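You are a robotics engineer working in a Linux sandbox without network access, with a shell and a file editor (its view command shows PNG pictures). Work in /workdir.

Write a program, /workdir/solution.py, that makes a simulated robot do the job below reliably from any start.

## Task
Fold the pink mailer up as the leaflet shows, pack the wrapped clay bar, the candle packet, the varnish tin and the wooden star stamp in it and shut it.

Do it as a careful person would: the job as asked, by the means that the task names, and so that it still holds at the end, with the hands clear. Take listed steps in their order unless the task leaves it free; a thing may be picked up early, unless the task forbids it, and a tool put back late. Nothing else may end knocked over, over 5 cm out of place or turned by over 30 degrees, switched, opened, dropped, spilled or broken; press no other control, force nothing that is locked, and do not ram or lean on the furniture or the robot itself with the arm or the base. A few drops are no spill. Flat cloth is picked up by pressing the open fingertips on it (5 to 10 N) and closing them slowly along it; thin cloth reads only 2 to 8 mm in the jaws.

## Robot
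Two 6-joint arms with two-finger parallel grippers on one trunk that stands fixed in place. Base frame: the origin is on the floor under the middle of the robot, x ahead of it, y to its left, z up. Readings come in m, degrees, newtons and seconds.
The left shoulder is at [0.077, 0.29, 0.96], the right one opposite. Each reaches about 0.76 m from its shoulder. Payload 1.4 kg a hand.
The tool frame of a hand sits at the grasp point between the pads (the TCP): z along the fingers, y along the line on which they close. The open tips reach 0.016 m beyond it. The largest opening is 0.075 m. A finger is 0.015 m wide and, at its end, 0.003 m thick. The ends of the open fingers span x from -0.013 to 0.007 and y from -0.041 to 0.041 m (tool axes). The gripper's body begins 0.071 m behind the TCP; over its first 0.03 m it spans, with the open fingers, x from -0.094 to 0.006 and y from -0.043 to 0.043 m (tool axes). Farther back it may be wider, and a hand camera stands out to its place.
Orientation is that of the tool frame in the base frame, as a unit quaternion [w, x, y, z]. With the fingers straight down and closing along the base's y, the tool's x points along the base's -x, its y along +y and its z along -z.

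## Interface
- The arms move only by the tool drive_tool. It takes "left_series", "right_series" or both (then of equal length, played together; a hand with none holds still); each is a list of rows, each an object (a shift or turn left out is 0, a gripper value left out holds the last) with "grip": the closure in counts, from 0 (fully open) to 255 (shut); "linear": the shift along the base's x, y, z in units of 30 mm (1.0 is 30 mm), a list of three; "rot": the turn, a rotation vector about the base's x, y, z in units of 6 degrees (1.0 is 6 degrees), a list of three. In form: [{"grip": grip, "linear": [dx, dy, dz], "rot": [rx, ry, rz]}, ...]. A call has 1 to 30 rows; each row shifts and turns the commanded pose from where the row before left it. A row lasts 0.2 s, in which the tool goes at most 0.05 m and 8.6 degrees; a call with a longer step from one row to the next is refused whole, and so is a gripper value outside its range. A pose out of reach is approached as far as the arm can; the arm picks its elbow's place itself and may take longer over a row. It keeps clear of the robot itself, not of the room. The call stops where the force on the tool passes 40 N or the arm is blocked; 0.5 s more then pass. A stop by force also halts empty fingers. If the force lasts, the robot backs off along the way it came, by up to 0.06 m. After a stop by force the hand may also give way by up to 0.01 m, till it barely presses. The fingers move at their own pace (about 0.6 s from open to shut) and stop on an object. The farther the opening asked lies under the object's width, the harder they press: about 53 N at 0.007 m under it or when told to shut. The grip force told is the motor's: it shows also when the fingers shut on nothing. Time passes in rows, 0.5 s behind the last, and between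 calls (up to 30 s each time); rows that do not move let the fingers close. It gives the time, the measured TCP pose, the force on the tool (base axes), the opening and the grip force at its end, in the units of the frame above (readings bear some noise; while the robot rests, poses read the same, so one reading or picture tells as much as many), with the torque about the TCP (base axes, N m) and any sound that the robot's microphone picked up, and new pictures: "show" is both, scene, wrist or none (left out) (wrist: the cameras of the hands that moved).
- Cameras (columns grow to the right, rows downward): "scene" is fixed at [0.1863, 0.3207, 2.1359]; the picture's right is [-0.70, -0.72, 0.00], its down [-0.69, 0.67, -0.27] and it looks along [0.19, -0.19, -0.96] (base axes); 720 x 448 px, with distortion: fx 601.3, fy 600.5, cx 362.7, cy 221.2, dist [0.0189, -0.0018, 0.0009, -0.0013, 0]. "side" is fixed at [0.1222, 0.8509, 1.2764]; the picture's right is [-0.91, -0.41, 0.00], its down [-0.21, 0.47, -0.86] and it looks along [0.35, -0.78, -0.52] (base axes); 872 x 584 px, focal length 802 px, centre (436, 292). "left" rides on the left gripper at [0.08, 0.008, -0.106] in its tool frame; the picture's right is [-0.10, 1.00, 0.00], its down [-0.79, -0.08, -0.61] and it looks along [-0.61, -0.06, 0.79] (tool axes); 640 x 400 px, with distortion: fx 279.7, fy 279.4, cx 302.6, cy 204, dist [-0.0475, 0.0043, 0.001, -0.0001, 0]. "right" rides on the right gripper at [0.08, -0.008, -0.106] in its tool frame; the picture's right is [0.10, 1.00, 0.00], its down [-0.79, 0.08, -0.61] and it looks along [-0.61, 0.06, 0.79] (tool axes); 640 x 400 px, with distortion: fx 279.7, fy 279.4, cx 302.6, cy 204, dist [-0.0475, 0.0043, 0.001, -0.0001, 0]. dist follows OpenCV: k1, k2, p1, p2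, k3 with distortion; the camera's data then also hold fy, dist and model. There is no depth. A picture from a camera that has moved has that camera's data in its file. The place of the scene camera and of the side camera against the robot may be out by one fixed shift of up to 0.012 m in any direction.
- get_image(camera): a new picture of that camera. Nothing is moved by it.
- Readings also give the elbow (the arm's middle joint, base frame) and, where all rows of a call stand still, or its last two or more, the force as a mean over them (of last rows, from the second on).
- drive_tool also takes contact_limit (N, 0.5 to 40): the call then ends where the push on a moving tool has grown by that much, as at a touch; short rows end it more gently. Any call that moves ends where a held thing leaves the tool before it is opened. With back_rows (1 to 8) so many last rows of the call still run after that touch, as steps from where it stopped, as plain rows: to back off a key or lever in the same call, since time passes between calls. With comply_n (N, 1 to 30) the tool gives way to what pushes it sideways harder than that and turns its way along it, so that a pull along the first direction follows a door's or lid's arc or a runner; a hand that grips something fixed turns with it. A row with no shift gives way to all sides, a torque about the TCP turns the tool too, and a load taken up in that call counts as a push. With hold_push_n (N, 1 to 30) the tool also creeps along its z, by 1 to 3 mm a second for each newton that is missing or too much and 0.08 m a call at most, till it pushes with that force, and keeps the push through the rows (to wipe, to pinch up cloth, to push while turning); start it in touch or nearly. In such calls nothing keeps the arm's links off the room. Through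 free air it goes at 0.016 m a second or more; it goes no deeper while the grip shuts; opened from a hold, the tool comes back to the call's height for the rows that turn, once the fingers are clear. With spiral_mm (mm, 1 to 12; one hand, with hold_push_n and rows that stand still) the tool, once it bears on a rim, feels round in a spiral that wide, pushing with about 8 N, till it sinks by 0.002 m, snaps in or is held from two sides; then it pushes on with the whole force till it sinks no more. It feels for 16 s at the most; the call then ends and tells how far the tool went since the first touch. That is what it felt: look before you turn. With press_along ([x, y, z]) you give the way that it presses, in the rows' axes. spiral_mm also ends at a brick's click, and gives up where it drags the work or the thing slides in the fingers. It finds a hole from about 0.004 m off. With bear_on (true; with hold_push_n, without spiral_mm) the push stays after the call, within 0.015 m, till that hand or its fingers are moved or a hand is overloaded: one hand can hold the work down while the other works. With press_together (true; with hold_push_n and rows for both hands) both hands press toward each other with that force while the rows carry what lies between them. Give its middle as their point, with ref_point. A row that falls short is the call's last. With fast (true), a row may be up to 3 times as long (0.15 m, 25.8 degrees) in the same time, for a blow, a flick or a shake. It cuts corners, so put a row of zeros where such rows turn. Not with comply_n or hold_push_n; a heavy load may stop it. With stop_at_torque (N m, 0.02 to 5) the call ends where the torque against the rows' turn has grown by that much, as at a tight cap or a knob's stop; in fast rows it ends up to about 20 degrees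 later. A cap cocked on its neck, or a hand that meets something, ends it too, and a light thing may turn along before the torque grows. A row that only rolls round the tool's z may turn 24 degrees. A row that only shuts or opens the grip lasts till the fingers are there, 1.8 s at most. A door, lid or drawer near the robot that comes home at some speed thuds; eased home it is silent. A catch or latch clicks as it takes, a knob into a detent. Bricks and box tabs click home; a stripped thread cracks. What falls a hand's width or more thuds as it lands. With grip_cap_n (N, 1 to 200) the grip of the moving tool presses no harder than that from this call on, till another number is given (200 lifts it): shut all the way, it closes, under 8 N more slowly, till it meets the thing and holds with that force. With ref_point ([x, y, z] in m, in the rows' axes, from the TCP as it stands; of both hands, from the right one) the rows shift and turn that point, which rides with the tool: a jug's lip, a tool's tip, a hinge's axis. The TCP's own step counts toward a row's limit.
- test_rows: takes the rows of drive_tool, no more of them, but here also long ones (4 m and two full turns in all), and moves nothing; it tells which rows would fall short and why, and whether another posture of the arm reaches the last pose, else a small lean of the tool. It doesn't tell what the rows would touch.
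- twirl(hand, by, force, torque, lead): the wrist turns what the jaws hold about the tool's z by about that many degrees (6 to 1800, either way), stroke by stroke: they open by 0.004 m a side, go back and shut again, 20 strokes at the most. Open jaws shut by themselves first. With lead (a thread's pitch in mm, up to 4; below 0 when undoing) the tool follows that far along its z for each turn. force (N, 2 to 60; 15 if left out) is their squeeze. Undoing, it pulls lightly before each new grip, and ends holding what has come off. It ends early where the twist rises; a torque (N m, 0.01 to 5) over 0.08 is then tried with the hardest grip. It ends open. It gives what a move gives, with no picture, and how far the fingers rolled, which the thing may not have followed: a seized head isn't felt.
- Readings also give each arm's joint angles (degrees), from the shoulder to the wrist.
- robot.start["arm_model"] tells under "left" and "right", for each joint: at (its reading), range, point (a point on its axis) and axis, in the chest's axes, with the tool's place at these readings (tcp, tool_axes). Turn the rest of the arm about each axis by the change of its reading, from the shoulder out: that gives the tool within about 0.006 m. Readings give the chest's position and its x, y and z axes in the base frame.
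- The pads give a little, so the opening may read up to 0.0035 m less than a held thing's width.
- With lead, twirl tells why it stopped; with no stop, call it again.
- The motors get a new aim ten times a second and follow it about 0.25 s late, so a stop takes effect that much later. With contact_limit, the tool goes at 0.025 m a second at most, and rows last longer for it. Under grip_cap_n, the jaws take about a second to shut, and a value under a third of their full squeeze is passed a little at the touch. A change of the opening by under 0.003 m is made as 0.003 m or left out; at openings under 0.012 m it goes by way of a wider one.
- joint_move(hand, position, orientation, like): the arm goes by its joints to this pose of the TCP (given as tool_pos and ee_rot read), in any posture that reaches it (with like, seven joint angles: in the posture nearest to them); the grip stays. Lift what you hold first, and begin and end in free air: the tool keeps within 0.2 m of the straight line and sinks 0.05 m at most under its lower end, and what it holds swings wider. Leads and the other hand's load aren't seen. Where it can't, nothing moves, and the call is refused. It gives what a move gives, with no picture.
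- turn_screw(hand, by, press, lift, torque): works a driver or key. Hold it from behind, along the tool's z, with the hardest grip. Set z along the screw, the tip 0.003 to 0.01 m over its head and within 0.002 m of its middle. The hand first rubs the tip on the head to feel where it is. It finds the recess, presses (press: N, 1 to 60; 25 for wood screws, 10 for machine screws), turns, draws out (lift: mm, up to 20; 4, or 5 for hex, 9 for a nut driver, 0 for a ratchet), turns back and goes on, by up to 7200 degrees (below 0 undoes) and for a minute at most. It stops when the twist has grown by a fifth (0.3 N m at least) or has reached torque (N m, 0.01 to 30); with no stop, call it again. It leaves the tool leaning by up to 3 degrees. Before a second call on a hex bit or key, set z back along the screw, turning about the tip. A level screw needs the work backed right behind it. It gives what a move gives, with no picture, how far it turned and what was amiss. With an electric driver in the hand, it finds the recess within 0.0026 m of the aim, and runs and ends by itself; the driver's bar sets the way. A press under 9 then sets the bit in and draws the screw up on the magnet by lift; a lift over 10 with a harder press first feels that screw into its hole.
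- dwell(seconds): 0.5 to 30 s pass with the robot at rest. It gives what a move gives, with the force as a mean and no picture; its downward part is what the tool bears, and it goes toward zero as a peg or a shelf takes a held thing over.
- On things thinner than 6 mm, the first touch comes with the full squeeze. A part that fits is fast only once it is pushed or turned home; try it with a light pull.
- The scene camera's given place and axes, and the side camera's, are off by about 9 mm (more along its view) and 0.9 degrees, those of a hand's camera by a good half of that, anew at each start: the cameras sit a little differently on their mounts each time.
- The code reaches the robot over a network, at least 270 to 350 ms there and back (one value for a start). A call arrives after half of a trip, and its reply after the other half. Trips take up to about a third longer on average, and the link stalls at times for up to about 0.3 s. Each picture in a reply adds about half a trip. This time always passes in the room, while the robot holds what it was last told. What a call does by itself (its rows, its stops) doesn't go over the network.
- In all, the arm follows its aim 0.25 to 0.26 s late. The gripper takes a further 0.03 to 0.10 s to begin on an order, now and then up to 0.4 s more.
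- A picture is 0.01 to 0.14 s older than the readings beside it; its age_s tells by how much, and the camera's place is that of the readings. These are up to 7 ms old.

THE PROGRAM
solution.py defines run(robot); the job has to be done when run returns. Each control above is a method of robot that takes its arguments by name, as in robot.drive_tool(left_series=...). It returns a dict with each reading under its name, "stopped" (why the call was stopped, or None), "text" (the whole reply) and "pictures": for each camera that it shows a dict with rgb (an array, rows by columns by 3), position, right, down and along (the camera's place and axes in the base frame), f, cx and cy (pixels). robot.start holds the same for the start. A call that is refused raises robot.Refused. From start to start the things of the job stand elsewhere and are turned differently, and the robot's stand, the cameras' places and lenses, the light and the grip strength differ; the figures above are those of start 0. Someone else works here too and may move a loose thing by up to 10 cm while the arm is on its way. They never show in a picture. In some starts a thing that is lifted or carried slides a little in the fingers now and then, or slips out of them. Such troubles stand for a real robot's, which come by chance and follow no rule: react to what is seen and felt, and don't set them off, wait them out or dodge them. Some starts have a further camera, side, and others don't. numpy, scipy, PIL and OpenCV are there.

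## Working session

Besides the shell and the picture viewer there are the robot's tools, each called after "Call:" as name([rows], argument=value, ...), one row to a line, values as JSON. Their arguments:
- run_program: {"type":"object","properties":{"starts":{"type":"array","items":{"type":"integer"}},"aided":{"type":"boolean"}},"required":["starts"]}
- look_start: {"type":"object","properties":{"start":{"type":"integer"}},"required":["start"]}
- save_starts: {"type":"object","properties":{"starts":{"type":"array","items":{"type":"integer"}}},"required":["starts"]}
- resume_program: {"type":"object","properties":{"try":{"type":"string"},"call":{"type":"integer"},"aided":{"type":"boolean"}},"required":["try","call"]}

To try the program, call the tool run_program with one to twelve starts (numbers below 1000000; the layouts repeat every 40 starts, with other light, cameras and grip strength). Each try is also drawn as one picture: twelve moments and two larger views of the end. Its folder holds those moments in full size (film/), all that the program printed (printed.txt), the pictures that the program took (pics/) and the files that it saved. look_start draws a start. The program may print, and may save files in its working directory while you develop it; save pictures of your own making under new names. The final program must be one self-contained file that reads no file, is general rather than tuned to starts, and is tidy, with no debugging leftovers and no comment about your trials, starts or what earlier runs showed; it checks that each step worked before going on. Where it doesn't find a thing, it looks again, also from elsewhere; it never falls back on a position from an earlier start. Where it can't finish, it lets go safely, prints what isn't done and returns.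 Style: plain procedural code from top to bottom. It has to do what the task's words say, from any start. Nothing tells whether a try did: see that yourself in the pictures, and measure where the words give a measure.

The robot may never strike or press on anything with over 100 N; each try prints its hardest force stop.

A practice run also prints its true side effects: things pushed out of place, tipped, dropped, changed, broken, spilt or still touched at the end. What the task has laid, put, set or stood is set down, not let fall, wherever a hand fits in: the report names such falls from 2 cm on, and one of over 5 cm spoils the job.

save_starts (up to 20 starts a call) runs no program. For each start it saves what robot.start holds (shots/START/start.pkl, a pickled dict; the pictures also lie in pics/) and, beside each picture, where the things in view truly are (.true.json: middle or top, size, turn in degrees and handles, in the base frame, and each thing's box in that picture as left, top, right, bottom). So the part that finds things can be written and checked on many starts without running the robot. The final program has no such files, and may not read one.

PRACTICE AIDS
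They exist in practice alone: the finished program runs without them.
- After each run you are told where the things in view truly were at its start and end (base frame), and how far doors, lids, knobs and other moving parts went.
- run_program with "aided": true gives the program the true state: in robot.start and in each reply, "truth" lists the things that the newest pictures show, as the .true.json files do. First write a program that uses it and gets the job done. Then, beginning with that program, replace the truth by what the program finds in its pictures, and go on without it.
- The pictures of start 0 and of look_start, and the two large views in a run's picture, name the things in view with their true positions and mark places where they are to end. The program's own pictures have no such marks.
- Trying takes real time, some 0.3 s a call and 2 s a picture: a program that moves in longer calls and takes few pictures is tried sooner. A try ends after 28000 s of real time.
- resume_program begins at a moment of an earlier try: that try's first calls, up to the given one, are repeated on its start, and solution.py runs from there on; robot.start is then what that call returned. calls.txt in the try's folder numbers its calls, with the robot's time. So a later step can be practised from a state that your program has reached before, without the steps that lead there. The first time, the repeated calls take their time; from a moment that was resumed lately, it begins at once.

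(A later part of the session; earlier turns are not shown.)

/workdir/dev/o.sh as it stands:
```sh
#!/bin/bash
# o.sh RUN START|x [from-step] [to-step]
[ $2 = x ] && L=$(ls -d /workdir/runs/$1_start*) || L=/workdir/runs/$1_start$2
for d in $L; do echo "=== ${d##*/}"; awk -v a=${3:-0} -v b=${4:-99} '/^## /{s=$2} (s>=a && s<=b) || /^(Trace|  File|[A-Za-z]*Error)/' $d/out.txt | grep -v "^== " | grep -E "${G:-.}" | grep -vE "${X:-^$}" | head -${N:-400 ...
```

```bash
cd /workdir && ls runs/089_start69/pics | tail -100 | head -12; cat src/b_things.py
```

```text
672_left.json
672_left.png
673_left.json
673_left.png
675_left.json
675_left.png
676_left.json
676_left.png
679_right.json
679_right.png
680_right.json
680_right.png


# ---------------------------------------------------------------- the table and what is on it

GRID = 5.0


def chart(views, test):
    """The share of the pictures in which each place on the table passes a test."""
    votes = sum(from_above(view, np.dstack([test(view), np.ones_like(view["hidden"])]) * (view["hidden"] == 0)[..., None], GRID, 0)[0]
                for view in views)
    return votes[..., 0] / np.maximum(votes[..., 1], 0.5), votes[..., 1] > 0.5


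def cells(points):
    """Column and row in a chart."""
    return np.round((np.asarray(points)[..., 1::-1] + [800, 50]) / GRID).astype(np.int32)


def places(mask):
    return np.argwhere(mask) * GRID - [50, 800]


def footprint(box, margin, folds=None):
    mask = draw(panel_poses(box, folds or {}), (int(1050 / GRID), int(1600 / GRID)), cells)
    return cv2.distanceTransform(1 - mask, cv2.DIST_L2, 5) * GRID <= margin


def find_table(views, box):
    """Note the table's near edge, and how much bare table there is about each place."""
    share, seen = chart(views, is_table)
    blank = footprint(box, 12)
    middle = slice(*cells([[0, box[1] - 450], [0, box[1] + 450]])[:, 0].clip(0))
    counted = (seen & ~blank)[:, middle]
    rows = (share[:, middle] * counted).sum(1) / np.maximum(counted.sum(1), 20)
    near = max(range(*cells([[130, 0], [placed(box, [0, 55, 0])[0] - 40, 0]])[:, 1]), key=lambda i: rows[i:i + 10].mean() ** 3 - rows[i - 4:i].mean() ** 3)
    S["edge"] = near * GRID - 50
    bare = cv2.medianBlur(((share > 0.45) | blank).astype(np.uint8), 5)
    for item in S["items"].values():
        cv2.circle(bare, cells(item).tolist(), int(60 / GRID), 1, -1)
    bare[:near] = 0
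    S["bare"] = cv2.distanceTransform(bare, cv2.DIST_L2, 5) * GRID


def find_leaflet(view, box):
    """Note where the leaflet stands, by the lowest of its pink drawings; False where they are not seen."""
    pink = (chart([view], is_pink)[0] > 0.6) & ~footprint(box, 12)
    points = places(cv2.morphologyEx(pink.astype(np.uint8), cv2.MORPH_OPEN, np.ones((3, 3))))
    points = points[(points[:, 0] > box[0] + 100) & (np.abs(points[:, 1] - box[1]) < 500)]
    if len(points) < 150:
        return False
    cream = np.log(view["grey"]) - 2 * view["tint"][..., 1]
    lines, feet = np.mgrid[-4:5:8, -180:181:10, 0:1].reshape(3, 2, -1).transpose(1, 2, 0), []
    for angle in range(-20, 21):
        depth, across = (points @ about_z(angle)[:2, :2]).T
        across = across[depth < depth.min() + 70]
        feet += [(*about_z(angle)[:2, :2] @ [depth.min() - gap, (across.min() + across.max()) / 2], angle) for gap in range(6, 36, 4)]
    S["leaflet"] = np.array(max(feet, key=lambda foot: np.diff(sample(cream, project(view, placed(foot, lines))), axis=0).clip(-0.3, 0.3).sum()))
    S["fixtures"] = placed(S["leaflet"], [(0.45 * way, y, 0.89 * way) for way in range(0, 321, 20) for y in range(-220, 221, 20)])
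    return True


COMPASS = np.array([about_z(angle)[:2, 0] for angle in range(0, 360, 15)])


def on_level(view, pixel, height):
    """The point at a height over the table that a pixel shows."""
    ideal = cv2.undistortPoints(np.array([[(pixel - view["centre"]) / view["focus"]]], float), np.eye(3), view["lens"])[0, 0]
    place, sight = view["pose"][0], view["pose"][1] @ np.r_[ideal, 1]
    return place + sight * (TABLE + height - place[2]) / min(sight[2], -1e-3)


def hulls_of(mask):
    joined = cv2.morphologyEx(mask.astype(np.uint8), cv2.MORPH_CLOSE, np.ones((5, 5)))
    hulls = [cv2.convexHull(contour)[:, 0] for contour in cv2.findContours(joined, cv2.RETR_EXTERNAL, cv2.CHAIN_APPROX_SIMPLE)[0]]
    return [hull for hull in hulls if cv2.contourArea(hull) > 50]


def find_item(view, name, near, within, floor=0.0):
    """The pose of a thing that the picture shows whole, no further than that from a place; or None."""
    tint, labelled = np.array(ITEMS[name][4]), ITEMS[name][5]
    strength = view["tint"] @ tint * (view["grey"] > 22)
    strength *= strength > 0.85 * np.linalg.norm(view["tint"], axis=2)
    patches = [(hull, coloured) for coloured in (strength > 0.12, strength > 0.24) for hull in hulls_of(coloured)]
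    shape, best = np.vstack([flat(item_outline(name)) + (floor + z) * UP for z in ITEMS[name][2:4]]), (np.inf, None)
    for hull, coloured in patches:
        middle = on_level(view, (hull.min(0) + hull.max(0)) / 2, floor + 12)
        if np.linalg.norm(middle[:2] - near[:2]) > within or middle[0] < 120:
            continue
        expected = cv2.contourArea(cv2.convexHull(project(view, placed([*middle[:2], 0], shape)).astype(np.float32)))
        filled = coloured[cv2.fillConvexPoly(np.zeros_like(view["hidden"]), hull, 1) > 0].mean()
        if not 0.5 < cv2.contourArea(hull) / expected < 1.8 or (filled > 0.9 if labelled else filled < 0.7):
            continue
        spans = (hull @ COMPASS.T).max(0) + 0.3
        pixel = np.linalg.norm(middle - view["pose"][0]) / view["focus"][0]

        def errors(x):
            return np.r_[(project(view, placed(x, shape)) @ COMPASS.T).max(0) + x[3] - spans, 2 * x[3], 0.003 * x[2]]
        start = min(([*middle[:2], angle, 0] for angle in range(-90, 90, 15)), key=lambda x: np.square(errors(x)).sum())
        x = fit(errors, start, 4, 1.0, 2)[0]
        misfit = np.sqrt(np.mean(errors(x) ** 2)) / (0.7 + 1.0 / pixel)
        if misfit < 1:
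            best = min(best, (misfit + np.linalg.norm(x[:2] - near[:2]) / 500, x[:3]), key=lambda found: found[0])
    return best[1]
```

```bash
cd /workdir && ls runs/089_start69/pics | grep png | awk -F_ '$1>=476 && $1<=530' | tr '\n' ' '; cat dev/mosaic.py | head -20
```

```text
476_left.png 477_scene.png 479_left.png 480_left.png 486_scene.png 493_scene.png 495_scene.png 498_left.png 499_left.png 500_scene.png 502_left.png 503_left.png 509_scene.png 516_scene.png 518_left.png 519_left.png 521_left.png 522_left.png 524_left.png 525_left.png 527_left.png 528_left.png 530_left.png import sys,cv2,numpy as np
# usage: out cols scale [crop x0,y0,x1,y1 or -] files...
out,cols,sc,crop=sys.argv[1],int(sys.argv[2]),float(sys.argv[3]),sys.argv[4]
ims=[]
for f in sys.argv[5:]:
    im=cv2.imread(f)
    if crop!='-':
        a=[int(x) for x in crop.split(',')]; im=im[a[1]:a[3],a[0]:a[2]]
    im=cv2.resize(im,None,fx=sc,fy=sc,interpolation=cv2.INTER_AREA if sc<1 else cv2.INTER_CUBIC)
    cv2.putText(im,f.split('/')[-1][:-4],(4,16),0,0.55,(0,255,255),1,cv2.LINE_AA); ims.append(im)
H=max(i.shape[0] for i in ims);W=max(i.shape[1] for i in ims)
ims=[cv2.copyMakeBorder(i,0,H-i.shape[0],0,W-i.shape[1],0) for i in ims]
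while len(ims)%cols: ims.append(np.zeros_like(ims[0]))
cv2.imwrite(out,np.vstack([np.hstack(ims[i:i+cols]) for i in range(0,len(ims),cols)]))
```

```bash
cd /workdir && P=runs/089_start69/pics; python3 dev/mosaic.py tmp/m.png 2 0.8 - $P/476_left.png $P/477_scene.png $P/479_left.png $P/480_left.png; sed -n 1,140p src/b_see.py
```

```text
# ---------------------------------------------------------------- cameras

def view_of(name, picture):
    """A picture with its lens, and the best known place and axes of its camera."""
    view = dict(name=name, rgb=picture["rgb"], lens=np.array(picture.get("dist", [0.0] * 5)),
                focus=np.array([picture["f"], picture.get("fy", picture["f"])]),
                centre=np.array([picture["cx"], picture["cy"]]))
    if name in HANDS:
        view["q"] = read_joints(name)
        view["pose"] = camera_pose(S[name], view["q"])
    else:
        view["pose"] = S["scene"] or (
            np.array(picture["position"]) * 1000, square_up(np.c_[picture["right"], picture["down"], picture["along"]]))
    view["hidden"] = hidden_by_arms(view)
    return with_colours(view)


def with_colours(view):
    smooth = cv2.GaussianBlur(view["rgb"].astype(np.float32), (0, 0), 0.7) + 3
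    smooth *= table_colour(view, smooth) ** -1 * 128
    red, green, blue = np.moveaxis(smooth, 2, 0)
    view.update(pink=red - green, grey=smooth.mean(2), tint=np.log(np.dstack([red, blue]) / green[..., None]))
    clear = (view["grey"] > 60) & (view["tint"][..., 0] < 0.13) & (view["hidden"] == 0)
    view["pinkness"] = is_pink(view).astype(np.float32) - clear     # 0 on what may hide the mailer
    return view


def hidden_by_arms(view):
    mask = np.zeros(view["rgb"].shape[:2], np.uint8)
    for hand in HANDS:
        for *centre, radius in balls(S[hand], read_joints(hand), S["reply"][hand + "_width"] * 1000) if hand != view["name"] else []:
            ahead = (centre - view["pose"][0]) @ view["pose"][1]
            if ahead[2] > max(40, 0.5 * np.hypot(*ahead[:2])):
                cv2.circle(mask, project(view, centre).astype(int).tolist(), int((radius + 12) * view["focus"][0] / ahead[2]), 1, -1)
    return mask


def table_colour(view, rgb):
    """The usual colour of the bare table in a picture; all colours are taken relative to it."""
    spots = np.mgrid[300:640:8, -520:520:8, TABLE:TABLE + 1].reshape(3, -1).T
    pixels = project(view, spots)[None]
    colours = sample(rgb, pixels)[0][sample(view["hidden"], pixels, 1)[0] == 0]
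    colours = colours[(colours.min(1) > 45) & (colours[:, 0] < 1.3 * colours[:, 1])]
    return np.median(colours, 0) if len(colours) > 30 else np.full(3, 128, np.float32)


def look(name):
    return view_of(name, call("get_image", camera=name)["pictures"][name])


def project(view, points, pose=None):
    place, axes = pose or view["pose"]
    c = (np.asarray(points, float) - place) @ axes
    depth = np.maximum(c[..., 2], 1.0)
    x, y = c[..., 0] / depth, c[..., 1] / depth
    k1, k2, p1, p2 = view["lens"][:4]
    r = np.minimum(x * x + y * y, 4.0)
    k = 1 + k1 * r + k2 * r * r
    return np.stack([x * k + 2 * p1 * x * y + p2 * (r + 2 * x * x),
                     y * k + p1 * (r + 2 * y * y) + 2 * p2 * x * y], -1) * view["focus"] + view["centre"]


def sample(image, pixels, outside=0.0):
    pixels = np.asarray(pixels, np.float32)
    return cv2.remap(image, pixels[..., 0], pixels[..., 1], cv2.INTER_LINEAR, borderValue=(outside,) * 3)


def fit(errors, x, rounds=3, soft=1.0, plain=0):
    """Least squares that ignores outliers, except among the last `plain` errors; gives x and its covariance."""
    x = np.array(x, float)
    for _ in range(rounds):
        now = errors(x)
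        slopes = np.array([errors(x + 0.01 * e) - now for e in np.eye(len(x))]).T / 0.01
        step = np.zeros(len(x))
        for widen in (4, 2, 1, 1):
            weight = 1 / np.sqrt(1 + ((now + slopes @ step) / soft / widen) ** 2)
            weight[len(now) - plain:] = 1
            weighted = slopes * weight[:, None]
            normal = weighted.T @ weighted + 1e-9 * np.eye(len(x))
            step = -np.linalg.solve(normal, weighted.T @ (now * weight))
        x += step
    return x, np.linalg.inv(normal)


# ---------------------------------------------------------------- the mailer in a picture

def along_edges(corners, gap=4.0):
    """Points along the longer sides of a polygon, and the side's direction at each."""
    points, ways = [], []
    for a, b in zip(corners, np.roll(corners, -1, 0)):
        length = np.linalg.norm(b - a)
        if length >= 7:
            count, way = max(1, int((length - 3) / gap)), (b - a) / length
            points += [a + way * (1.5 + (i + 0.5) * (length - 3) / count) for i in range(count)]
            ways += [way] * count
    return flat(points), flat(ways)


RIMS = {name: along_edges(panel[3]) for name, panel in PANELS.items()}


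def rims(poses, eye):
    """Points along the edges of all panels, on the faces that are turned to the eye, and the edges' directions."""
    points, ways = [], []
    for name, (rim, way) in RIMS.items():
        axes, shift = poses[name]
        face = np.clip(8 * axes[:, 2] @ unit(eye - shift - axes @ rim[0]), -1, 1) * CARD / 2
        points.append((rim + face * UP) @ axes.T + shift)
        ways.append(way @ axes.T)
    return np.vstack(points), np.vstack(ways)


def draw(poses, shape, to_pixels):
    """The mailer's silhouette."""
    mask = np.zeros(shape, np.uint8)
    for name, panel in PANELS.items():
        corners = to_pixels(flat(panel[3]) @ poses[name][0].T + poses[name][1]).clip(-4000, 4000)
        cv2.fillPoly(mask, [np.round(corners * 8).astype(np.int32)], 1, shift=3)
    return mask


def silhouette(view, poses, pose=None):
    return draw(poses, view["grey"].shape, lambda points: project(view, points, pose))


def meet_edges(view, poses, pose, reach):
    """For the points of the rims that lie on the silhouette: the nearest step from pink to not pink across it."""
    points, ways = rims(poses, pose[0])
    pixels = project(view, points, pose)
    way = project(view, points + ways, pose) - pixels
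    across = np.c_[way[:, 1], -way[:, 0]] / (np.linalg.norm(way, axis=1)[:, None] + 1e-9)
    ahead = (points - pose[0]) @ pose[1]
    slack = 1.5 + 1.5 * view["focus"][0] / np.maximum(ahead[:, 2], 50)
    cover = sample(silhouette(view, poses, pose), pixels + np.array([-1, 1])[:, None, None] * slack[:, None] * across).astype(int)
    index = np.nonzero((cover[0] != cover[1]) & (np.hypot(ahead[:, 0], ahead[:, 1]) < 1.6 * ahead[:, 2]))[0]
    if len(index) == 0:
        return index, pixels[index], across[index]
    pixels, across = pixels[index], (across * (cover[0] - cover[1])[:, None])[index]
```

View /workdir/tmp/m.png

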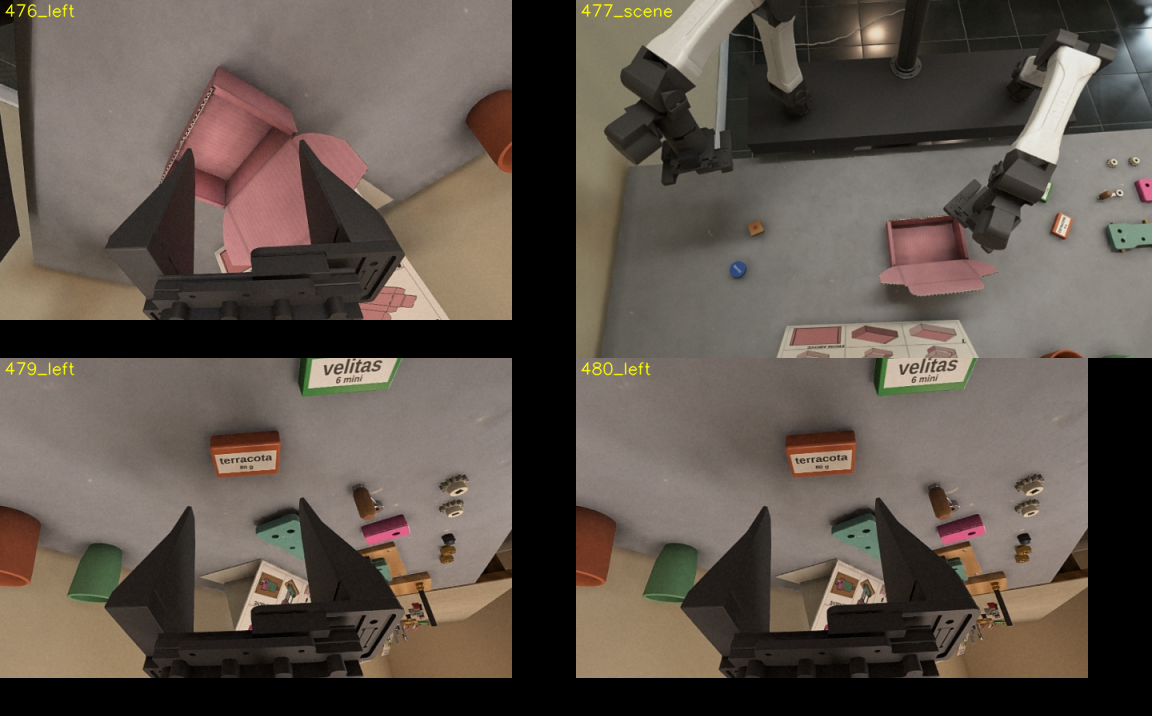

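```bash
cd /workdir && P=runs/089_start69/pics; ls $P | grep png | awk -F_ '$1>=494 && $1<=545' | tr '\n' ' '; python3 dev/mosaic.py tmp/m.png 2 0.8 - $P/516_scene.png $P/518_left.png $P/521_left.png $P/524_left.png
```

```text
495_scene.png 498_left.png 499_left.png 500_scene.png 502_left.png 503_left.png 509_scene.png 516_scene.png 518_left.png 519_left.png 521_left.png 522_left.png 524_left.png 525_left.png 527_left.png 528_left.png 530_left.png 531_left.png 533_left.png 534_left.png 536_right.png 537_right.png 539_right.png 540_right.png 542_right.png 543_right.png 545_left.png 
```

View /workdir/tmp/m.png

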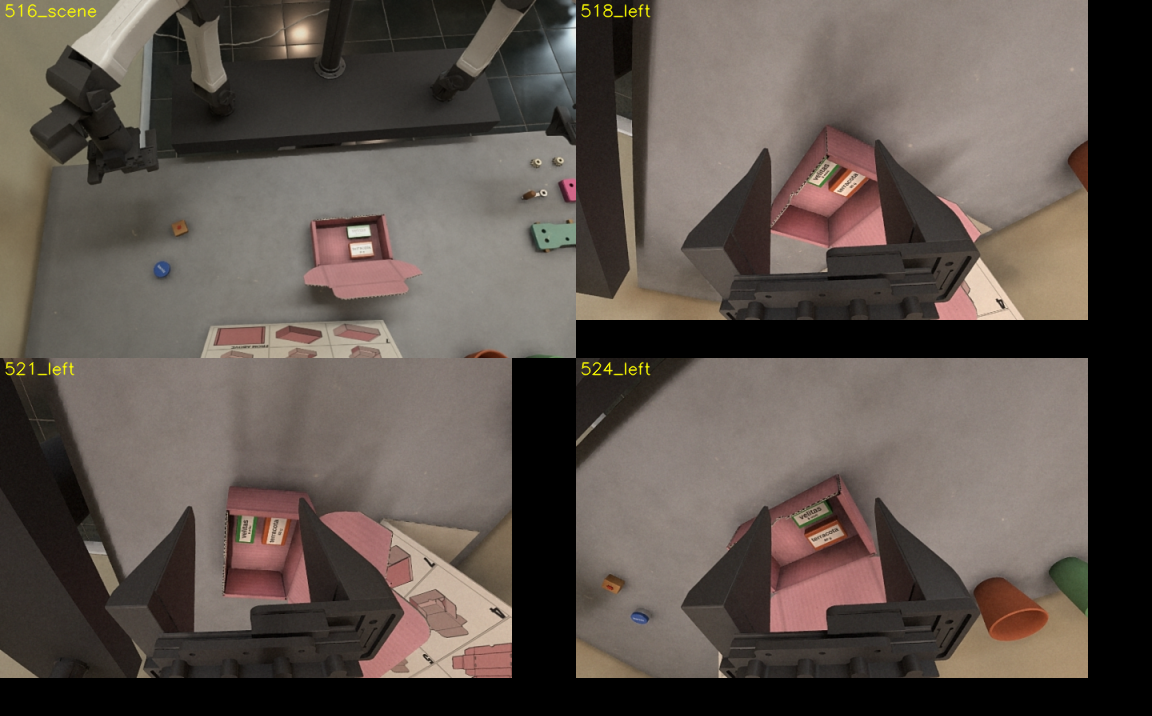

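```bash
cd /workdir && W=160 N=14 dev/o.sh 089 42 2 2;  W=160 N=14 dev/o.sh 089 52 2 2; W=160 N=24 dev/o.sh 089 49 4 4; G="down|grip|Setback|item" W=160 N=10 dev/o.sh 089 49 14 14; sed -n 95,215p src/c_survey.py
```

```text
=== 089_start42
## 2 clear_away candle packet
[65] item v1 candle packet left [724.8 307.1 -89.7] err[-0.7 2.4 0.7]
[67] down |l [-99 358 14] e[2 0 4] F[2 4 -6] w74.9 | 
[69] grip |l [-100 359 12] e[1 1 3] F[2 3 -5] w59.1 | 
[70] carried |l [-271 186 26] e[0 0 -2] F[0 -1 3] w59.1 | 
[71] set |l [-271 187 13] e[-1 1 2] F[1 0 -1] w59.1 | 
Setback: the candle packet is not where it was put
 at clear_away:2182>park:1412
[76] setback |l [-269 191 99] e[1 4 3] F[0 -2 3] w70.3 |r [311 -446 245] e[-5 1 2] F[0 -1 1] w74.9 | dM[0 0 0] 
[85] inspect v2 err[1.1 1.4 0.2] || [474.9 34.2 -58.3] 
=== 089_start52
## 2 clear_away candle packet
[75] item v3 candle packet left [687.3 34.4 23.2] err[-1.1 3.5 -0 ]
[77] down |l [-119 -204 10] e[0 1 0] F[-1 0 0] w64.6 | 
[79] grip |l [-124 -204 12] e[-4 1 3] F[-1 0 -1] w29.4 | 
[80] carried |l [163 -452 28] e[-1 1 0] F[0 -1 0] w29.4 | 
[81] set |l [167 -451 10] e[2 2 -2] F[-1 -1 -2] w29.4 | 
Setback: the candle packet is not where it was put
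 at clear_away:2182>park:1412
[86] setback |l [164 -453 98] e[-1 0 1] F[1 1 1] w40.5 |r [106 417 244] e[2 -2 2] F[0 0 0] w75.0 | dM[0 0 0] 
[96] inspect v4 err[-0.1 3.5 -0.3] || [508 -115 159.3] 
=== 089_start49
## 4 clear_away star stamp
[105] item v5 star stamp right [652.5 -258.4 -39 ] err[5.7 -2.6 -0.6]
[107] down |r [251 -152 26] e[1 1 16] F[1 0 -2] w62.2 | 
Setback: a finger has landed on the star stamp
 at clear_away:2182>park:1408>pick_up:1352
[108] setback |l [-65 545 128] e[2 1 -1] F[0 0 -1] w74.8 |r [251 -152 26] e[1 1 16] F[1 0 -2] w62.2 | dM[0 0 0] 
[119] inspect v6 err[1.8 1.8 0.2] || [411.9 -89.5 -4.3] 
[126] item v7 star stamp right [653.4 -258.9 -38.7] err[6.5 -3.1 -0.4]
[128] down |r [244 -157 22] e[-3 1 13] F[1 0 -1] w62.2 | 
Setback: a finger has landed on the star stamp
 at clear_away:2182>park:1408>pick_up:1352
[129] setback |l [-192 544 242] e[1 -1 2] F[-1 0 -2] w74.8 |r [244 -157 22] e[-3 1 13] F[1 0 -1] w62.2 | dM[2 2 0] 
[140] inspect v8 err[2.2 2 0.3] || [411.9 -89.5 -4.3] 
[145] item v9 star stamp right [652.2 -259 -38.8] err[5.3 -3.2 -0.5]
[147] down |r [245 -157 6] e[-4 0 -3] F[1 0 -3] w62.2 | 
[149] grip |r [246 -157 7] e[-2 0 -2] F[1 0 -3] w33.6 | 
[150] carried |r [80 -264 15] e[-14 3 -8] F[1 0 0] w33.5 | 
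[151] set |r [101 -269 10] e[-3 1 4] F[2 0 -5] w33.5 | 
[155] item v10 star stamp right [504.7 -359.7 -50 ] err[3.9 -1.6 1.4]
=== 089_start49
[529] item v30 star stamp right [503.2 -357.1 -51.1] err[3.7 0.9 0.4]
[531] down |r [372 91 12] e[3 2 4] F[-1 0 -5] w62.0 | 
[533] grip |r [371 87 9] e[2 -1 1] F[-1 0 -3] w4.4 | 
Setback: the jaws have missed the star stamp
[559] item v33 star stamp right [567.7 -441.4 -52.4] err[7.2 -4.9 -0.9]
[561] down |r [454 158 13] e[-3 5 5] F[1 0 -5] w62.0 | 
[563] grip |r [454 157 11] e[-2 3 3] F[1 0 -4] w33.4 | 
    S["edge"] = near * GRID - 50
    bare = cv2.medianBlur(((share > 0.45) | blank).astype(np.uint8), 5)
    for item in S["items"].values():
        cv2.circle(bare, cells(item).tolist(), int(60 / GRID), 1, -1)
    bare[:near] = 0
    S["bare"] = cv2.distanceTransform(bare, cv2.DIST_L2, 5) * GRID


def find_leaflet(view, box):
    """Note where the leaflet stands, by the lowest of its pink drawings; False where they are not seen."""
    pink = (chart([view], is_pink)[0] > 0.6) & ~footprint(box, 12)
    points = places(cv2.morphologyEx(pink.astype(np.uint8), cv2.MORPH_OPEN, np.ones((3, 3))))
    points = points[(points[:, 0] > box[0] + 100) & (np.abs(points[:, 1] - box[1]) < 500)]
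    if len(points) < 150:
        return False
    cream = np.log(view["grey"]) - 2 * view["tint"][..., 1]
    lines, feet = np.mgrid[-4:5:8, -180:181:10, 0:1].reshape(3, 2, -1).transpose(1, 2, 0), []
    for angle in range(-20, 21):
        depth, across = (points @ about_z(angle)[:2, :2]).T
        across = across[depth < depth.min() + 70]
        feet += [(*about_z(angle)[:2, :2] @ [depth.min() - gap, (across.min() + across.max()) / 2], angle) for gap in range(6, 36, 4)]
    S["leaflet"] = np.array(max(feet, key=lambda foot: np.diff(sample(cream, project(view, placed(foot, lines))), axis=0).clip(-0.3, 0.3).sum()))
    S["fixtures"] = placed(S["leaflet"], [(0.45 * way, y, 0.89 * way) for way in range(0, 321, 20) for y in range(-220, 221, 20)])
    return True


COMPASS = np.array([about_z(angle)[:2, 0] for angle in range(0, 360, 15)])


def on_level(view, pixel, height):
    """The point at a height over the table that a pixel shows."""
    ideal = cv2.undistortPoints(np.array([[(pixel - view["centre"]) / view["focus"]]], float), np.eye(3), view["lens"])[0, 0]
    place, sight = view["pose"][0], view["pose"][1] @ np.r_[ideal, 1]
    return place + sight * (TABLE + height - place[2]) / min(sight[2], -1e-3)


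def hulls_of(mask):
    joined = cv2.morphologyEx(mask.astype(np.uint8), cv2.MORPH_CLOSE, np.ones((5, 5)))
    hulls = [cv2.convexHull(contour)[:, 0] for contour in cv2.findContours(joined, cv2.RETR_EXTERNAL, cv2.CHAIN_APPROX_SIMPLE)[0]]
    return [hull for hull in hulls if cv2.contourArea(hull) > 50]


def find_item(view, name, near, within, floor=0.0):
    """The pose of a thing that the picture shows whole, no further than that from a place; or None."""
    tint, labelled = np.array(ITEMS[name][4]), ITEMS[name][5]
    strength = view["tint"] @ tint * (view["grey"] > 22)
    strength *= strength > 0.85 * np.linalg.norm(view["tint"], axis=2)
    patches = [(hull, coloured) for coloured in (strength > 0.12, strength > 0.24) for hull in hulls_of(coloured)]
    shape, best = np.vstack([flat(item_outline(name)) + (floor + z) * UP for z in ITEMS[name][2:4]]), (np.inf, None)
    for hull, coloured in patches:
        middle = on_level(view, (hull.min(0) + hull.max(0)) / 2, floor + 12)
        if np.linalg.norm(middle[:2] - near[:2]) > within or middle[0] < 120:
            continue
        expected = cv2.contourArea(cv2.convexHull(project(view, placed([*middle[:2], 0], shape)).astype(np.float32)))
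        filled = coloured[cv2.fillConvexPoly(np.zeros_like(view["hidden"]), hull, 1) > 0].mean()
        if not 0.5 < cv2.contourArea(hull) / expected < 1.8 or (filled > 0.9 if labelled else filled < 0.7):
            continue
        spans = (hull @ COMPASS.T).max(0) + 0.3
        pixel = np.linalg.norm(middle - view["pose"][0]) / view["focus"][0]

        def errors(x):
            return np.r_[(project(view, placed(x, shape)) @ COMPASS.T).max(0) + x[3] - spans, 2 * x[3], 0.003 * x[2]]
        start = min(([*middle[:2], angle, 0] for angle in range(-90, 90, 15)), key=lambda x: np.square(errors(x)).sum())
        x = fit(errors, start, 4, 1.0, 2)[0]
        misfit = np.sqrt(np.mean(errors(x) ** 2)) / (0.7 + 1.0 / pixel)
        if misfit < 1:
            best = min(best, (misfit + np.linalg.norm(x[:2] - near[:2]) / 500, x[:3]), key=lambda found: found[0])
    return best[1]


# ---------------------------------------------------------------- looking about

# For the left hand: heading off the arm's own, pitch, roll, and the camera's distance from what it looks at.
SURVEY = [(95, -22, -12, 300), (55, 8, 10, 240), (15, 28, -20, 210), (-10, 15, 22, 200),
          (-30, 40, 0, 200), (-65, 20, 20, 210), (-100, -15, 12, 260)]
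OVERVIEWS = [(-15, 5, 0, 330), (-40, 0, 0, 360), (15, -5, 0, 360)]
LOW_VIEWS = [(-65, 22, 0, 320), (-50, 18, 0, 320), (-35, 15, 0, 320)]


def stand_aside(*hands):
    for hand in hands:
        travel(hand, to(np.array([260.0, 470.0 * SIDE[hand], 980.0]), attitude(-10 * SIDE[hand], 15)))


def viewpoint(hand, target, heading, pitch, roll, distance):
    """A waypoint from which the hand's camera sees the target, or None."""
    arm, around = S[hand], surroundings(hand)
    axes = attitude(bearing(target - arm["point"][0]) + heading * SIDE[hand], pitch, roll * SIDE[hand])
    tip = target - distance * axes @ arm["mount"][1][:, 2] - axes @ (arm["mount"][0] - TIP)
    tip[2] = max(tip[2], TABLE + 55)
    tip[0] += max(0, 260 - (tip + axes @ (arm["mount"][0] - TIP))[0])
    for inward in (0, 40, 80):
        way = to(tip + inward * unit(np.r_[arm["point"][0][:2] - tip[:2], 0]), axes, OPEN, free=True)
        if is_free(hand, way, around, 20):
            return way
    return None


def glance(hand, way):
    """Move a hand and take its camera's picture there."""
    drive(hand, way, rest=1)
    for _ in range(4):
        before = read_joints(hand)
        drive(hand, to(), show="wrist")
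        if np.abs(read_joints(hand) - before).max() < 0.12:
            break
    learn_friction(hand)
    return view_of(hand, S["reply"]["pictures"][hand]) if hand in S["reply"]["pictures"] else look(hand)


def overviews(hand, target, stances=OVERVIEWS):
    """Pictures of a place from a hand's camera, one after the other, each from elsewhere."""
    for stance in stances:
        way = viewpoint(hand, target, *stance)
        if way is not None:
            yield glance(hand, way)


def blank_in(view):
    """The flat blank's pose by one picture alone, or None."""
    seen = fit_mailer([view], search_mailer(view, {}, np.array([400.0, 0.0, 0.0]), range(-180, 180, 5)), {}, (30, 20, 12, 8, 5))
```

```bash
cd /workdir && for r in 088 089; do G="\] tuck|\] lid |crimp|inspect.*RW=" W=250 dev/o.sh $r x 16 16 | sed -E 's/ (F|B|L[FBOTI][E]?|R[FBOTI][E]?)=[-0-9]+//g' | sed -E 's/\|l \[-(49|5[0-2]) -5.*w[0-9.]+ \|/|/' | awk '/===/{h=$0; n=0; next} {if(n==0) print h; if (n<5) print; n++}' | cut -c1-150; done
```

```text
=== 088_start1
[621] tuck |r [41 108 133] e[1 -3 -12] F[-3 3 -6] w2.1 | dM[2 -1 0] LID=-52 TK=131
[624] lid |r [42 15 178] e[2 0 -1] F[-5 4 -6] w2.1 | dM[2 -1 0] TK=72
[642] crimp |l [-58 55 120] e[3 3 4] F[-1 -1 -1] w5.4 |r [46 16 178] e[3 0 -1] F[-3 1 -6] w2.1 | dM[-2 -3 1] TK=71 LW=172
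[658] crimp |r [60 58 120] e[-1 6 4] F[1 -2 0] w5.1 |l [-61 57 118] e[1 7 3] F[0 0 -7] w5.0 | dM[-1 -10 -1] LID=5 TK=66 LW=172 RW=172
[672] inspect v38 err[0.3 -0.5 0.2] || [418.8 -6 -70.4] LID=-7 TK=66 LW=104 RW=102
=== 088_start10
[551] tuck |r [40 110 140] e[0 -1 -5] F[-2 1 -6] w1.9 |l [-53 -59 21] e[-1 -2 -4] F[-1 0 -10] w2.1 | dM[2 1 0] LID=-47 TK=127
[554] lid |r [40 13 175] e[0 -2 -4] F[-1 0 -5] w1.9 |l [-53 -59 21] e[-1 -2 -5] F[-1 0 -10] w2.1 | dM[2 1 0] LID=8 TK=63
[572] crimp |l [-58 50 118] e[3 4 4] F[-2 -2 0] w4.6 |r [46 17 174] e[3 -2 -5] F[-1 0 -5] w2.1 | dM[-4 -8 1] LID=11 TK=61 LW=172
[588] crimp |r [60 51 121] e[-1 5 7] F[0 -1 -1] w5.6 |l [-61 47 116] e[1 5 2] F[0 0 -6] w4.3 | dM[-3 -9 -2] LID=11 TK=45 LW=172 RW=172
[602] inspect v32 err[-0.3 0.6 -0.7] TK+7 || [427.4 -5 -68.8] TK=55 LW=104 RW=101
=== 088_start16
[628] tuck |r [41 108 133] e[1 -3 -12] F[-1 0 -5] w1.9 | dM[3 -1 1] LID=-52 TK=132
[631] lid |r [42 15 178] e[2 0 -1] F[-1 -1 -5] w1.9 | dM[2 0 1] TK=71
[649] crimp |l [-58 54 119] e[3 3 4] F[-2 -1 0] w5.3 |r [45 16 178] e[2 -2 -1] F[-1 0 -6] w1.9 | dM[-1 -5 0] LID=3 TK=69 LW=172
[665] crimp |r [60 57 119] e[-1 6 4] F[2 -2 1] w4.9 |l [-61 54 117] e[1 5 2] F[0 -1 -6] w4.9 | dM[0 -9 -1] LID=6 TK=62 LW=172 RW=172
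[679] inspect v36 err[0.6 -1.5 -0 ] || [416 -3.4 -70.6] LID=-6 TK=62 LW=104 RW=101
=== 088_start21
[574] tuck |r [42 108 129] e[2 -3 -16] F[-3 4 -6] w2.1 |l [-57 -59 23] e[-3 -1 -3] F[0 0 -12] w2.1 | dM[2 2 1] LID=-56 TK=135
[577] lid |r [42 15 180] e[2 -1 1] F[-4 3 -6] w2.0 |l [-57 -60 23] e[-3 -1 -3] F[0 0 -12] w2.1 | dM[2 3 2] TK=74
[596] crimp |l [-58 56 118] e[3 1 2] F[-2 -1 -1] w5.0 |r [46 18 180] e[4 -2 0] F[-3 2 -7] w2.0 | dM[-2 -2 1] TK=74 LW=172
[612] crimp |r [60 60 120] e[-1 4 4] F[1 -1 -1] w4.8 |l [-61 58 116] e[0 2 1] F[0 0 -6] w4.9 | dM[-1 -6 0] TK=73 LW=172 RW=172
[626] inspect v33 err[0.5 2.2 -0.4] || [419.5 -3.7 -71 ] LID=-11 TK=73 LW=104 RW=101
=== 088_start8
[586] tuck |r [42 110 127] e[2 -1 -18] F[-3 3 -6] w2.0 | dM[3 -1 0] LID=-57 TK=136
[589] lid |r [44 20 180] e[4 4 0] F[-6 3 -8] w2.0 | dM[2 -1 1] LID=-4 TK=77
[607] crimp |l [-61 57 118] e[1 1 2] F[0 0 -1] w4.7 |r [46 21 179] e[4 3 -1] F[-1 -1 -6] w2.0 | dM[-1 -2 0] LID=-3 TK=77 LW=172
[623] crimp |r [61 60 120] e[0 4 4] F[0 -1 -1] w4.7 |l [-62 59 116] e[-1 3 0] F[0 1 -7] w4.7 | dM[1 -6 0] TK=75 LW=172 RW=172
[637] inspect v33 err[-0.3 -0.9 0.9] || [421.5 -2.5 -71.2] LID=-13 TK=74 LW=104 RW=101
=== 089_start42
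[537] tuck |r [41 109 134] e[1 -2 -11] F[-3 3 -6] w2.0 | dM[1 -2 0] LID=-50 TK=130
[540] lid |r [42 13 176] e[2 -3 -4] F[-4 3 -6] w2.0 | dM[1 -2 0] LID=4 TK=67
[559] crimp |l [-59 52 118] e[2 3 4] F[-1 -1 0] w5.0 |r [46 13 176] e[4 -3 -4] F[-2 0 -6] w2.0 | dM[-3 -7 0] LID=7 TK=65 LW=172
[575] crimp |r [60 56 120] e[-1 7 5] F[1 -2 0] w5.3 |l [-62 53 117] e[-1 6 2] F[0 0 -7] w5.0 | dM[-2 -11 -2] LID=8 TK=57 LW=172 RW=172
[589] inspect v30 err[-1 -0.3 0 ] || [425.6 -1.7 -69.4] LID=-3 TK=57 LW=104 RW=100
=== 089_start43
[516] tuck |r [44 111 138] e[4 0 -7] F[-2 1 -6] w2.2 |l [-55 -59 22] e[-4 -3 -3] F[1 0 -13] w2.2 | dM[2 1 1] LID=-47 TK=128
[519] lid |r [44 14 176] e[4 -2 -4] F[-2 1 -5] w2.2 |l [-55 -60 22] e[-4 -3 -4] F[1 0 -13] w2.2 | dM[1 1 1] LID=7 TK=64
[537] crimp |l [-59 50 118] e[2 3 3] F[-3 -2 2] w5.1 |r [48 15 175] e[6 -2 -5] F[-2 0 -5] w2.2 | dM[-2 -7 1] LID=10 TK=61 LW=172
[553] crimp |r [61 52 119] e[0 5 5] F[2 -2 2] w5.1 |l [-62 49 115] e[0 3 1] F[-1 -1 -5] w4.8 | dM[-1 -9 -2] LID=10 TK=61 LW=172 RW=172
[567] inspect v29 err[0.5 0 0.5] || [432.9 3.7 -69.1] TK=61 LW=104 RW=100
=== 089_start52
[539] tuck |r [42 111 135] e[2 0 -10] F[-1 0 -5] w2.1 |l [-54 -59 20] e[2 -5 -5] F[-4 -1 -5] w2.3 | dM[3 0 0] LID=-49 TK=129
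[542] lid |r [42 17 176] e[2 1 -3] F[-3 1 -6] w2.1 |l [-54 -58 21] e[3 -5 -4] F[-3 -1 -6] w2.3 | dM[3 1 0] LID=4 TK=68
[560] crimp |l [-58 51 118] e[3 2 3] F[-1 -1 0] w5.1 |r [47 18 175] e[3 0 -4] F[-2 0 -6] w2.1 | dM[-1 -5 1] LID=6 TK=66 LW=172
[576] crimp |r [60 56 120] e[-1 7 5] F[1 -2 0] w5.3 |l [-61 53 115] e[0 4 0] F[0 0 -6] w5.1 | dM[0 -10 -1] LID=7 TK=60 LW=172 RW=172
[590] inspect v31 err[-0.4 2.1 0.1] || [428 0.1 -69.6] LID=-4 TK=60 LW=104 RW=100
=== 089_start57
[543] tuck |r [43 112 143] e[3 1 -2] F[-2 2 -7] w2.2 | dM[0 -3 1] LID=-42 TK=125
[546] lid |r [44 12 172] e[4 -3 -7] F[-3 2 -6] w2.2 | dM[0 -2 1] LID=12 TK=60
[564] crimp |l [-59 46 117] e[2 4 3] F[-2 -2 0] w5.3 |r [45 12 171] e[6 -3 -8] F[-3 2 -6] w2.2 | dM[-1 -8 1] LID=15 TK=57 LW=172
[580] crimp |r [59 48 119] e[-2 5 5] F[2 -2 0] w5.3 |l [-61 45 114] e[1 5 1] F[0 0 -6] w5.0 | dM[0 -10 -2] LID=14 TK=51 LW=172 RW=172
[594] inspect v31 err[-1 -0.4 1.2] TK+6 || [428.6 0.8 -69.5] LID=3 TK=52 LW=104 RW=100
=== 089_start58
[522] tuck |r [40 110 140] e[0 -1 -5] F[0 -1 -5] w2.2 | dM[3 -1 -1] LID=-44 TK=125
[525] lid |r [41 13 174] e[1 -3 -5] F[0 -1 -4] w2.0 | dM[3 -1 -1] LID=9 TK=61
[543] crimp |l [-59 51 123] e[2 10 10] F[-2 -3 0] w0.0 |r [46 1 172] e[4 -5 -8] F[-4 3 -6] w2.2 | dM[-2 -1 0] LID=16 TK=55 LW=27
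[575] tuck |r [41 110 135] e[1 -1 -10] F[1 -2 -5] w2.2 |l [-49 -60 25] e[0 2 -1] F[0 0 -12] w2.2 | dM[1 1 -1] LID=-46 TK=129
[578] lid |r [42 15 177] e[2 0 -2] F[-1 -1 -5] w2.2 |l [-49 -60 25] e[0 2 -1] F[0 0 -12] w2.2 | dM[1 1 -1] LID=7 TK=67
=== 089_start64
[515] tuck |r [42 111 136] e[2 0 -9] F[-2 2 -5] w2.1 | dM[1 -1 1] LID=-50 TK=130
[518] lid |r [43 15 177] e[3 0 -2] F[-3 2 -6] w2.1 | dM[1 -1 1] LID=4 TK=69
[536] crimp |l [-58 53 118] e[3 3 3] F[-2 -1 1] w5.1 |r [46 16 177] e[4 0 -3] F[-2 0 -6] w2.1 | dM[-2 -6 1] LID=6 TK=67 LW=172
[552] crimp |r [61 56 120] e[0 7 5] F[1 -2 1] w5.1 |l [-61 54 116] e[1 7 1] F[-1 -1 -5] w4.8 | dM[-2 -11 -1] LID=7 TK=65 LW=172 RW=172
[566] inspect v29 err[-0.2 -1.4 1 ] || [399.5 -2.2 -70.4] LID=-5 TK=65 LW=104 RW=100
```

```bash
cd /workdir && X="^ *at " W=200 N=30 dev/o.sh 089 72 6 8; grep -h "^edge" runs/089_start72/out.txt runs/089_start74/out.txt runs/089_start64/out.txt; cat src/a_shape.py | sed -n 95,212p
```

```text
=== 089_start72
## 6 raise_long_walls
[178] seat |l [8 253 3] e[2 -2 -1] F[0 -4 -10] w50.0 | 
[180] top |l [16 249 31] e[3 1 1] F[-6 -1 11] w50.2 | dM[0 0 0] B=3 LID=4
[184] pinch lid |l [32 183 90] e[-3 4 -5] F[1 -2 -1] w2.3 | 
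[186] back |l [30 23 156] e[-5 -15 1] F[2 -5 -6] w2.5 |r [22 -27 3] e[-4 -1 -2] F[1 2 -21] w0.0 | dM[-3 2 3] B=106 LID=-10 TK=-4
[191] tilt |l [37 199 57] e[2 -1 -3] F[-1 1 2] w2.3 | dM[-2 0 2] t24 B=44
[193] pinch front wall |r [35 -61 53] e[0 -2 0] F[2 3 -1] w2.0 | 
[196] front |l [34 193 67] e[-1 0 -3] F[-1 -1 3] w2.3 |r [33 -49 8] e[-2 -4 -2] F[-1 1 -4] w2.2 | dM[-1 4 2] F=142 B=31 LID=-10 LFE=-10 RFE=-10
[199] back |l [26 16 131] e[-9 -5 2] F[2 0 -21] w2.3 |r [35 -70 14] e[0 -11 -1] F[-1 2 -6] w2.0 | dM[-4 13 2] t1 F=82 B=141 LID=-61 RBE=-8
[207] inspect v9 err[-0.3 0 0 ] || [368.7 -83.8 0.6] F=76 B=71 LID=-26
## 7 fold_ears right
[210] unmoved 938 [1.6 -2.2 0 ]
[212] pinch front wall |r [51 -58 27] e[1 1 2] F[0 0 -3] w2.1 | 
[222] unmoved 678 [5.2 1.3 0 ]
[224] pinch front wall |l [-48 -59 23] e[2 0 -2] F[0 0 -2] w2.1 | 
[232] inspect v10 err[7 0.2 -0.6] B+7 || [404.7 4.6 -90.4] F=80 B=63
[236] ear |r [55 -54 32] e[-3 -12 3] F[-2 -1 -3] w0.0 | dM[0 7 -1] F=80 B=63 RFE=168
[242] ear |r [57 58 37] e[-1 2 4] F[-4 6 -8] w0.0 | dM[0 7 -1] F=81 B=50 LID=-28 RFE=89 RBE=159
[250] raised |r [92 -4 91] e[-1 -4 -1] F[-4 2 -1] w0.0 |l [-50 -73 19] e[-5 -6 -6] F[-1 -2 -7] w2.1 | dM[6 5 -2] F=81 B=52 RFE=89 RBE=86 RO=85 RT=6 RI=5
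[255] inspect v11 err[-2.4 0.7 0 ] || [406.7 10.6 -89.4] F=81 B=52 RFE=89
## 8 fold_ears left
 ! 257 drive_tool left hand out of reach, approached as far as the arm can: row 3 (row 3: the arm would meet the other arm; short by 0.004 m and 1.0 degrees)
Setback: a move was cut short: out of reach
[258] setback |l [-45 -59 22] e[0 0 0] F[0 -2 4] w2.1 |r [140 -78 167] e[0 0 0] F[0 0 1] w75.0 | dM[-1 -2 0] F=81 B=52 RFE=89
 ! 259 drive_tool left hand out of reach, approached as far as the arm can: row 1 (row 1: the arm would meet the other arm; short by 0.003 m and 0.0 degrees)
 ! 265 drive_tool heard: thud
[268] inspect v12 NONE || [298.9 444.5 -14.4] F=61 B=62 RFE=89 RBE=85 RO=37
[272] inspect v13 NONE || [298.9 444.5 -14.4] F=61 B=62 RFE=89 RBE=85 RO=37
[277] inspect v14 err[0.9 20.2 -0.9] LFE-7 F+19 RO+6 || [298.9 444.5 -14.4] F=61 RFE=89 RO=37
Setback: there is no clear way for the right arm
edge 165.0 leaflet [ 615.8 -238.3    5. ] B [362.5 -65.    0. ] A [405.   0. -90.] {'cla': array([262., 115., -13.]), 'can': array([353., 182.,  19.]), 'var': array([ 282., -370.,   -1.]), 'sta': array([ 388., -365.,  -21.])}
edge 160.0 leaflet [574.8  -2.7  11. ] B [321.1  65.  180. ] A [384.3   0.  -90. ] {'cla': array([218.,  64.,  18.]), 'can': array([414., 253., -84.]), 'var': array([ 392., -430.,  -30.]), 'sta': array([ 251., -417.,   17.])}
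edge 160.0 leaflet [587.5 -86.8  -1. ] B [352.2 -65.    0. ] A [399.1   0.  -90. ] {'cla': array([462., 158.,   3.]), 'can': array([306., 246., -20.]), 'var': array([ 258., -362.,    1.]), 'sta': array([ 407., -450.,  -36.])}
GRIPPER = np.vstack([beads((-44, 0, -182), (-44, 0, -120), 32, 32, 3), beads((-5, 0, -150), (80, 0, -126), 9, 18, 4)]
                    + [beads((x, -30, -102), (x, 30, -102), 17, 17, 3) for x in (-80, -44, -8)])
FINGER = np.vstack([beads((0, 2, -5), (-4, 10, -72), 5, 12, 6), beads((-22, 4, -30), (-84, 9, -76), 6, 11, 5)])
MARGINS = np.array([22.0, 25.0, 15.0, 12.0])      # to the things, the other arm, the table and the robot's body


def balls(arm, q, width):
    """The arm as balls: upper arm, forearm, wrist, gripper and fingers."""
    cal = arm["cal"]
    place, axes, p, lines = chain(arm, q + cal[:6] + sag(arm, q))
    bend = p[2] + 72 * turn(-42 * lines[2]) @ unit(p[3] - p[2])
    out = np.sign(lines[4] @ (p[4] - p[5])) * lines[4]
    hand = np.vstack([GRIPPER, FINGER + [0, width / 2, 0, 0], FINGER * [1, -1, 1, 1] - [0, width / 2, 0, 0]])
    hand[:, :3] = place + (hand[:, :3] + TIP) @ axes.T
    whole = np.vstack([beads(p[1], p[2], 42, 42, 6), beads(bend, p[3], 40, 34, 7), beads(p[3], p[4] - 40 * out, 34, 34, 3),
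                       beads(p[4] + 10 * out, p[4] + 28 * out, 36, 36, 2), hand])
    whole[:, :3] = (whole[:, :3] - BASE_PIVOT) @ turn(cal[6:9]).T + BASE_PIVOT + cal[9:12]
    return whole


def surroundings(hand, apart_from=None):
    """What a hand has to keep clear of: points on the things, and the other arm as it is and as it is told to be."""
    points = [S["fixtures"]] + [placed(item, SPECKLES[name]) for name, item in S["items"].items() if name != apart_from]
    if S["box"] is not None:
        points.append(mailer_points(S["box"], S["folds"]))
    arm = S[other(hand)]
    return cKDTree(np.vstack(points)), np.vstack([balls(arm, q, arm["width"]) for q in (arm["q"], arm["aim"])])


def clearances(arm, q, width, around):
    things, rival = around
    own = balls(arm, q, width)[4:]
    centre, radius = own[:, :3], own[:, 3]
    body = np.minimum(np.maximum(centre[:, 0] - 170, centre[:, 2] - 925), np.maximum(centre[:, 0] - 80, np.abs(centre[:, 1]) - 120))
    return np.array([(things.query(centre, distance_upper_bound=120)[0] - radius).min(),
                     (cdist(centre, rival[:, :3]) - radius[:, None] - rival[:, 3]).min(),
                     (centre[:, 2] - radius).min() - TABLE, (body - radius)[2:].min()])


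def joint_steps(arm, stations, step, swing):
    """Joint angles from station to station, no further apart than that for the fingertips."""
    rows = []
    for a, b in zip(stations, stations[1:]):
        poses = [chain(arm, a + (b - a) * k)[:2] for k in (0, 0.5, 1)]
        count = 2 * max(max(np.linalg.norm(u[0] - v[0]) / step, np.linalg.norm(turn_of(u[1] @ v[1].T)) / swing)
                        for u, v in zip(poses, poses[1:]))
        rows += list(np.linspace(a, b, int(max(count, np.abs(b - a).max() / swing / 1.5)) + 2)[1:])
    return rows


def find_route(hand, goal, width):
    """Stations between the arm's joint angles and the goal's that keep it clear, and by how much they fail to."""
    arm, around = S[hand], surroundings(hand)
    ends = [(q, chain(arm, q)[0], np.minimum(clearances(arm, q, width, around), MARGINS)) for q in (arm["q"], goal)]
    low, high = (arm["limits"] + [[4, -4], [4, -4], [16, -16], [4, -4], [4, -4], [4, -4]]).T

    def fault(vias):
        total = 0.0
        for q in joint_steps(arm, [arm["q"], *vias, goal], 30, 12)[:-1]:
            need = np.min([MARGINS] + [gaps - 4 + 0.2 * np.linalg.norm(chain(arm, q)[0] - place) for _, place, gaps in ends], 0)
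            total += np.maximum(need - clearances(arm, q, width, around), 0).sum()
        return total

    def drawn_back(q, back, up):
        place, axes = chain(arm, q)[:2]
        return np.clip(solve(arm, place - back * axes[:, 2] + up * UP, axes, q)[0], low, high)
    best, chance = (fault([]), []), np.random.default_rng(0)
    shifts = [(60, 40), (0, 90), (110, 0), (60, 120)]
    for attempt in range(200):
        if best[0] < 3:
            break
        if attempt < len(shifts):
            vias = [drawn_back(q, *shifts[attempt]) for q in (arm["q"], goal)]
            vias.insert(1, np.mean(vias, 0))
        else:
            vias = np.array(best[1] or np.linspace(arm["q"], goal, 5)[1:-1])
            nudge = chance.normal(size=6) * chance.choice([5, 12, 25])
            vias = list(np.clip(vias + np.outer(chance.random(3) < 0.6, nudge), low, high))
        best = min(best, (fault(vias), vias), key=lambda route: route[0])
    return best[1], best[0]


def travel(hand, way, show=None):
    """Take a hand to a waypoint through free air."""
    arm = S[hand]
    goal, room = joints_for(arm, way["tip"], way["axes"])
    width = arm["width"] if way["width"] is None else way["width"]
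    vias, fault = find_route(hand, goal, max(width, arm["width"])) if room >= 0 else ([], np.inf)
    insist(fault <= 40, "there is no clear way for the " + hand + " arm")
    rows = joint_steps(arm, [arm["q"], *vias, goal], 45, 8) + [goal] * (2 if show else 1)
    send({hand: [aim_for(arm, q, np.zeros(6), width) for q in rows]}, show)


def is_free(hand, way, around, margin=8.0):
    """Whether the arm reaches a waypoint with room to spare, and without touching anything there."""
    q, room = joints_for(S[hand], way["tip"], way["axes"])
    return room > 5 and (clearances(S[hand], q, way["width"], around) > [margin, 15, -4, 6]).all()


def back_off():
    """Set down what is carried, let go of the card, and take both hands out of it."""
    S["holder"] = None
    near = [hand for hand in HANDS if clearances(S[hand], S[hand]["q"], S[hand]["width"], surroundings(hand))[[0, 2]].min() < 40
            or S[hand]["width"] < 5 and opening(hand) > 0.9]
    for hand in near:
        with suppress(Setback):
            if S["load"] and opening(hand) > 20 and S[hand]["width"] == 0:
                drive(hand, to(np.r_[tip_meant(hand)[0][:2], TABLE + S["load"][1][2] + CARD]), step=6, rest=2)
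            drive(hand, to(), rest=1)
            drive(hand, to(width=np.clip(opening(hand) + 12, 36, OPEN)), rest=2, grip_cap_n=200)
    for hand in near:
        for back, up in ((45, 0), (25, 25), (0, 30)):
            with suppress(Setback):
                tip, axes = tip_meant(hand)
                clear = -back * axes[:, 2] + up * UP
                drive(hand, [to(tip + 1.6 * clear), to(tip + 2 * clear + 30 * UP)], step=12)
                break
    S["load"] = None
```

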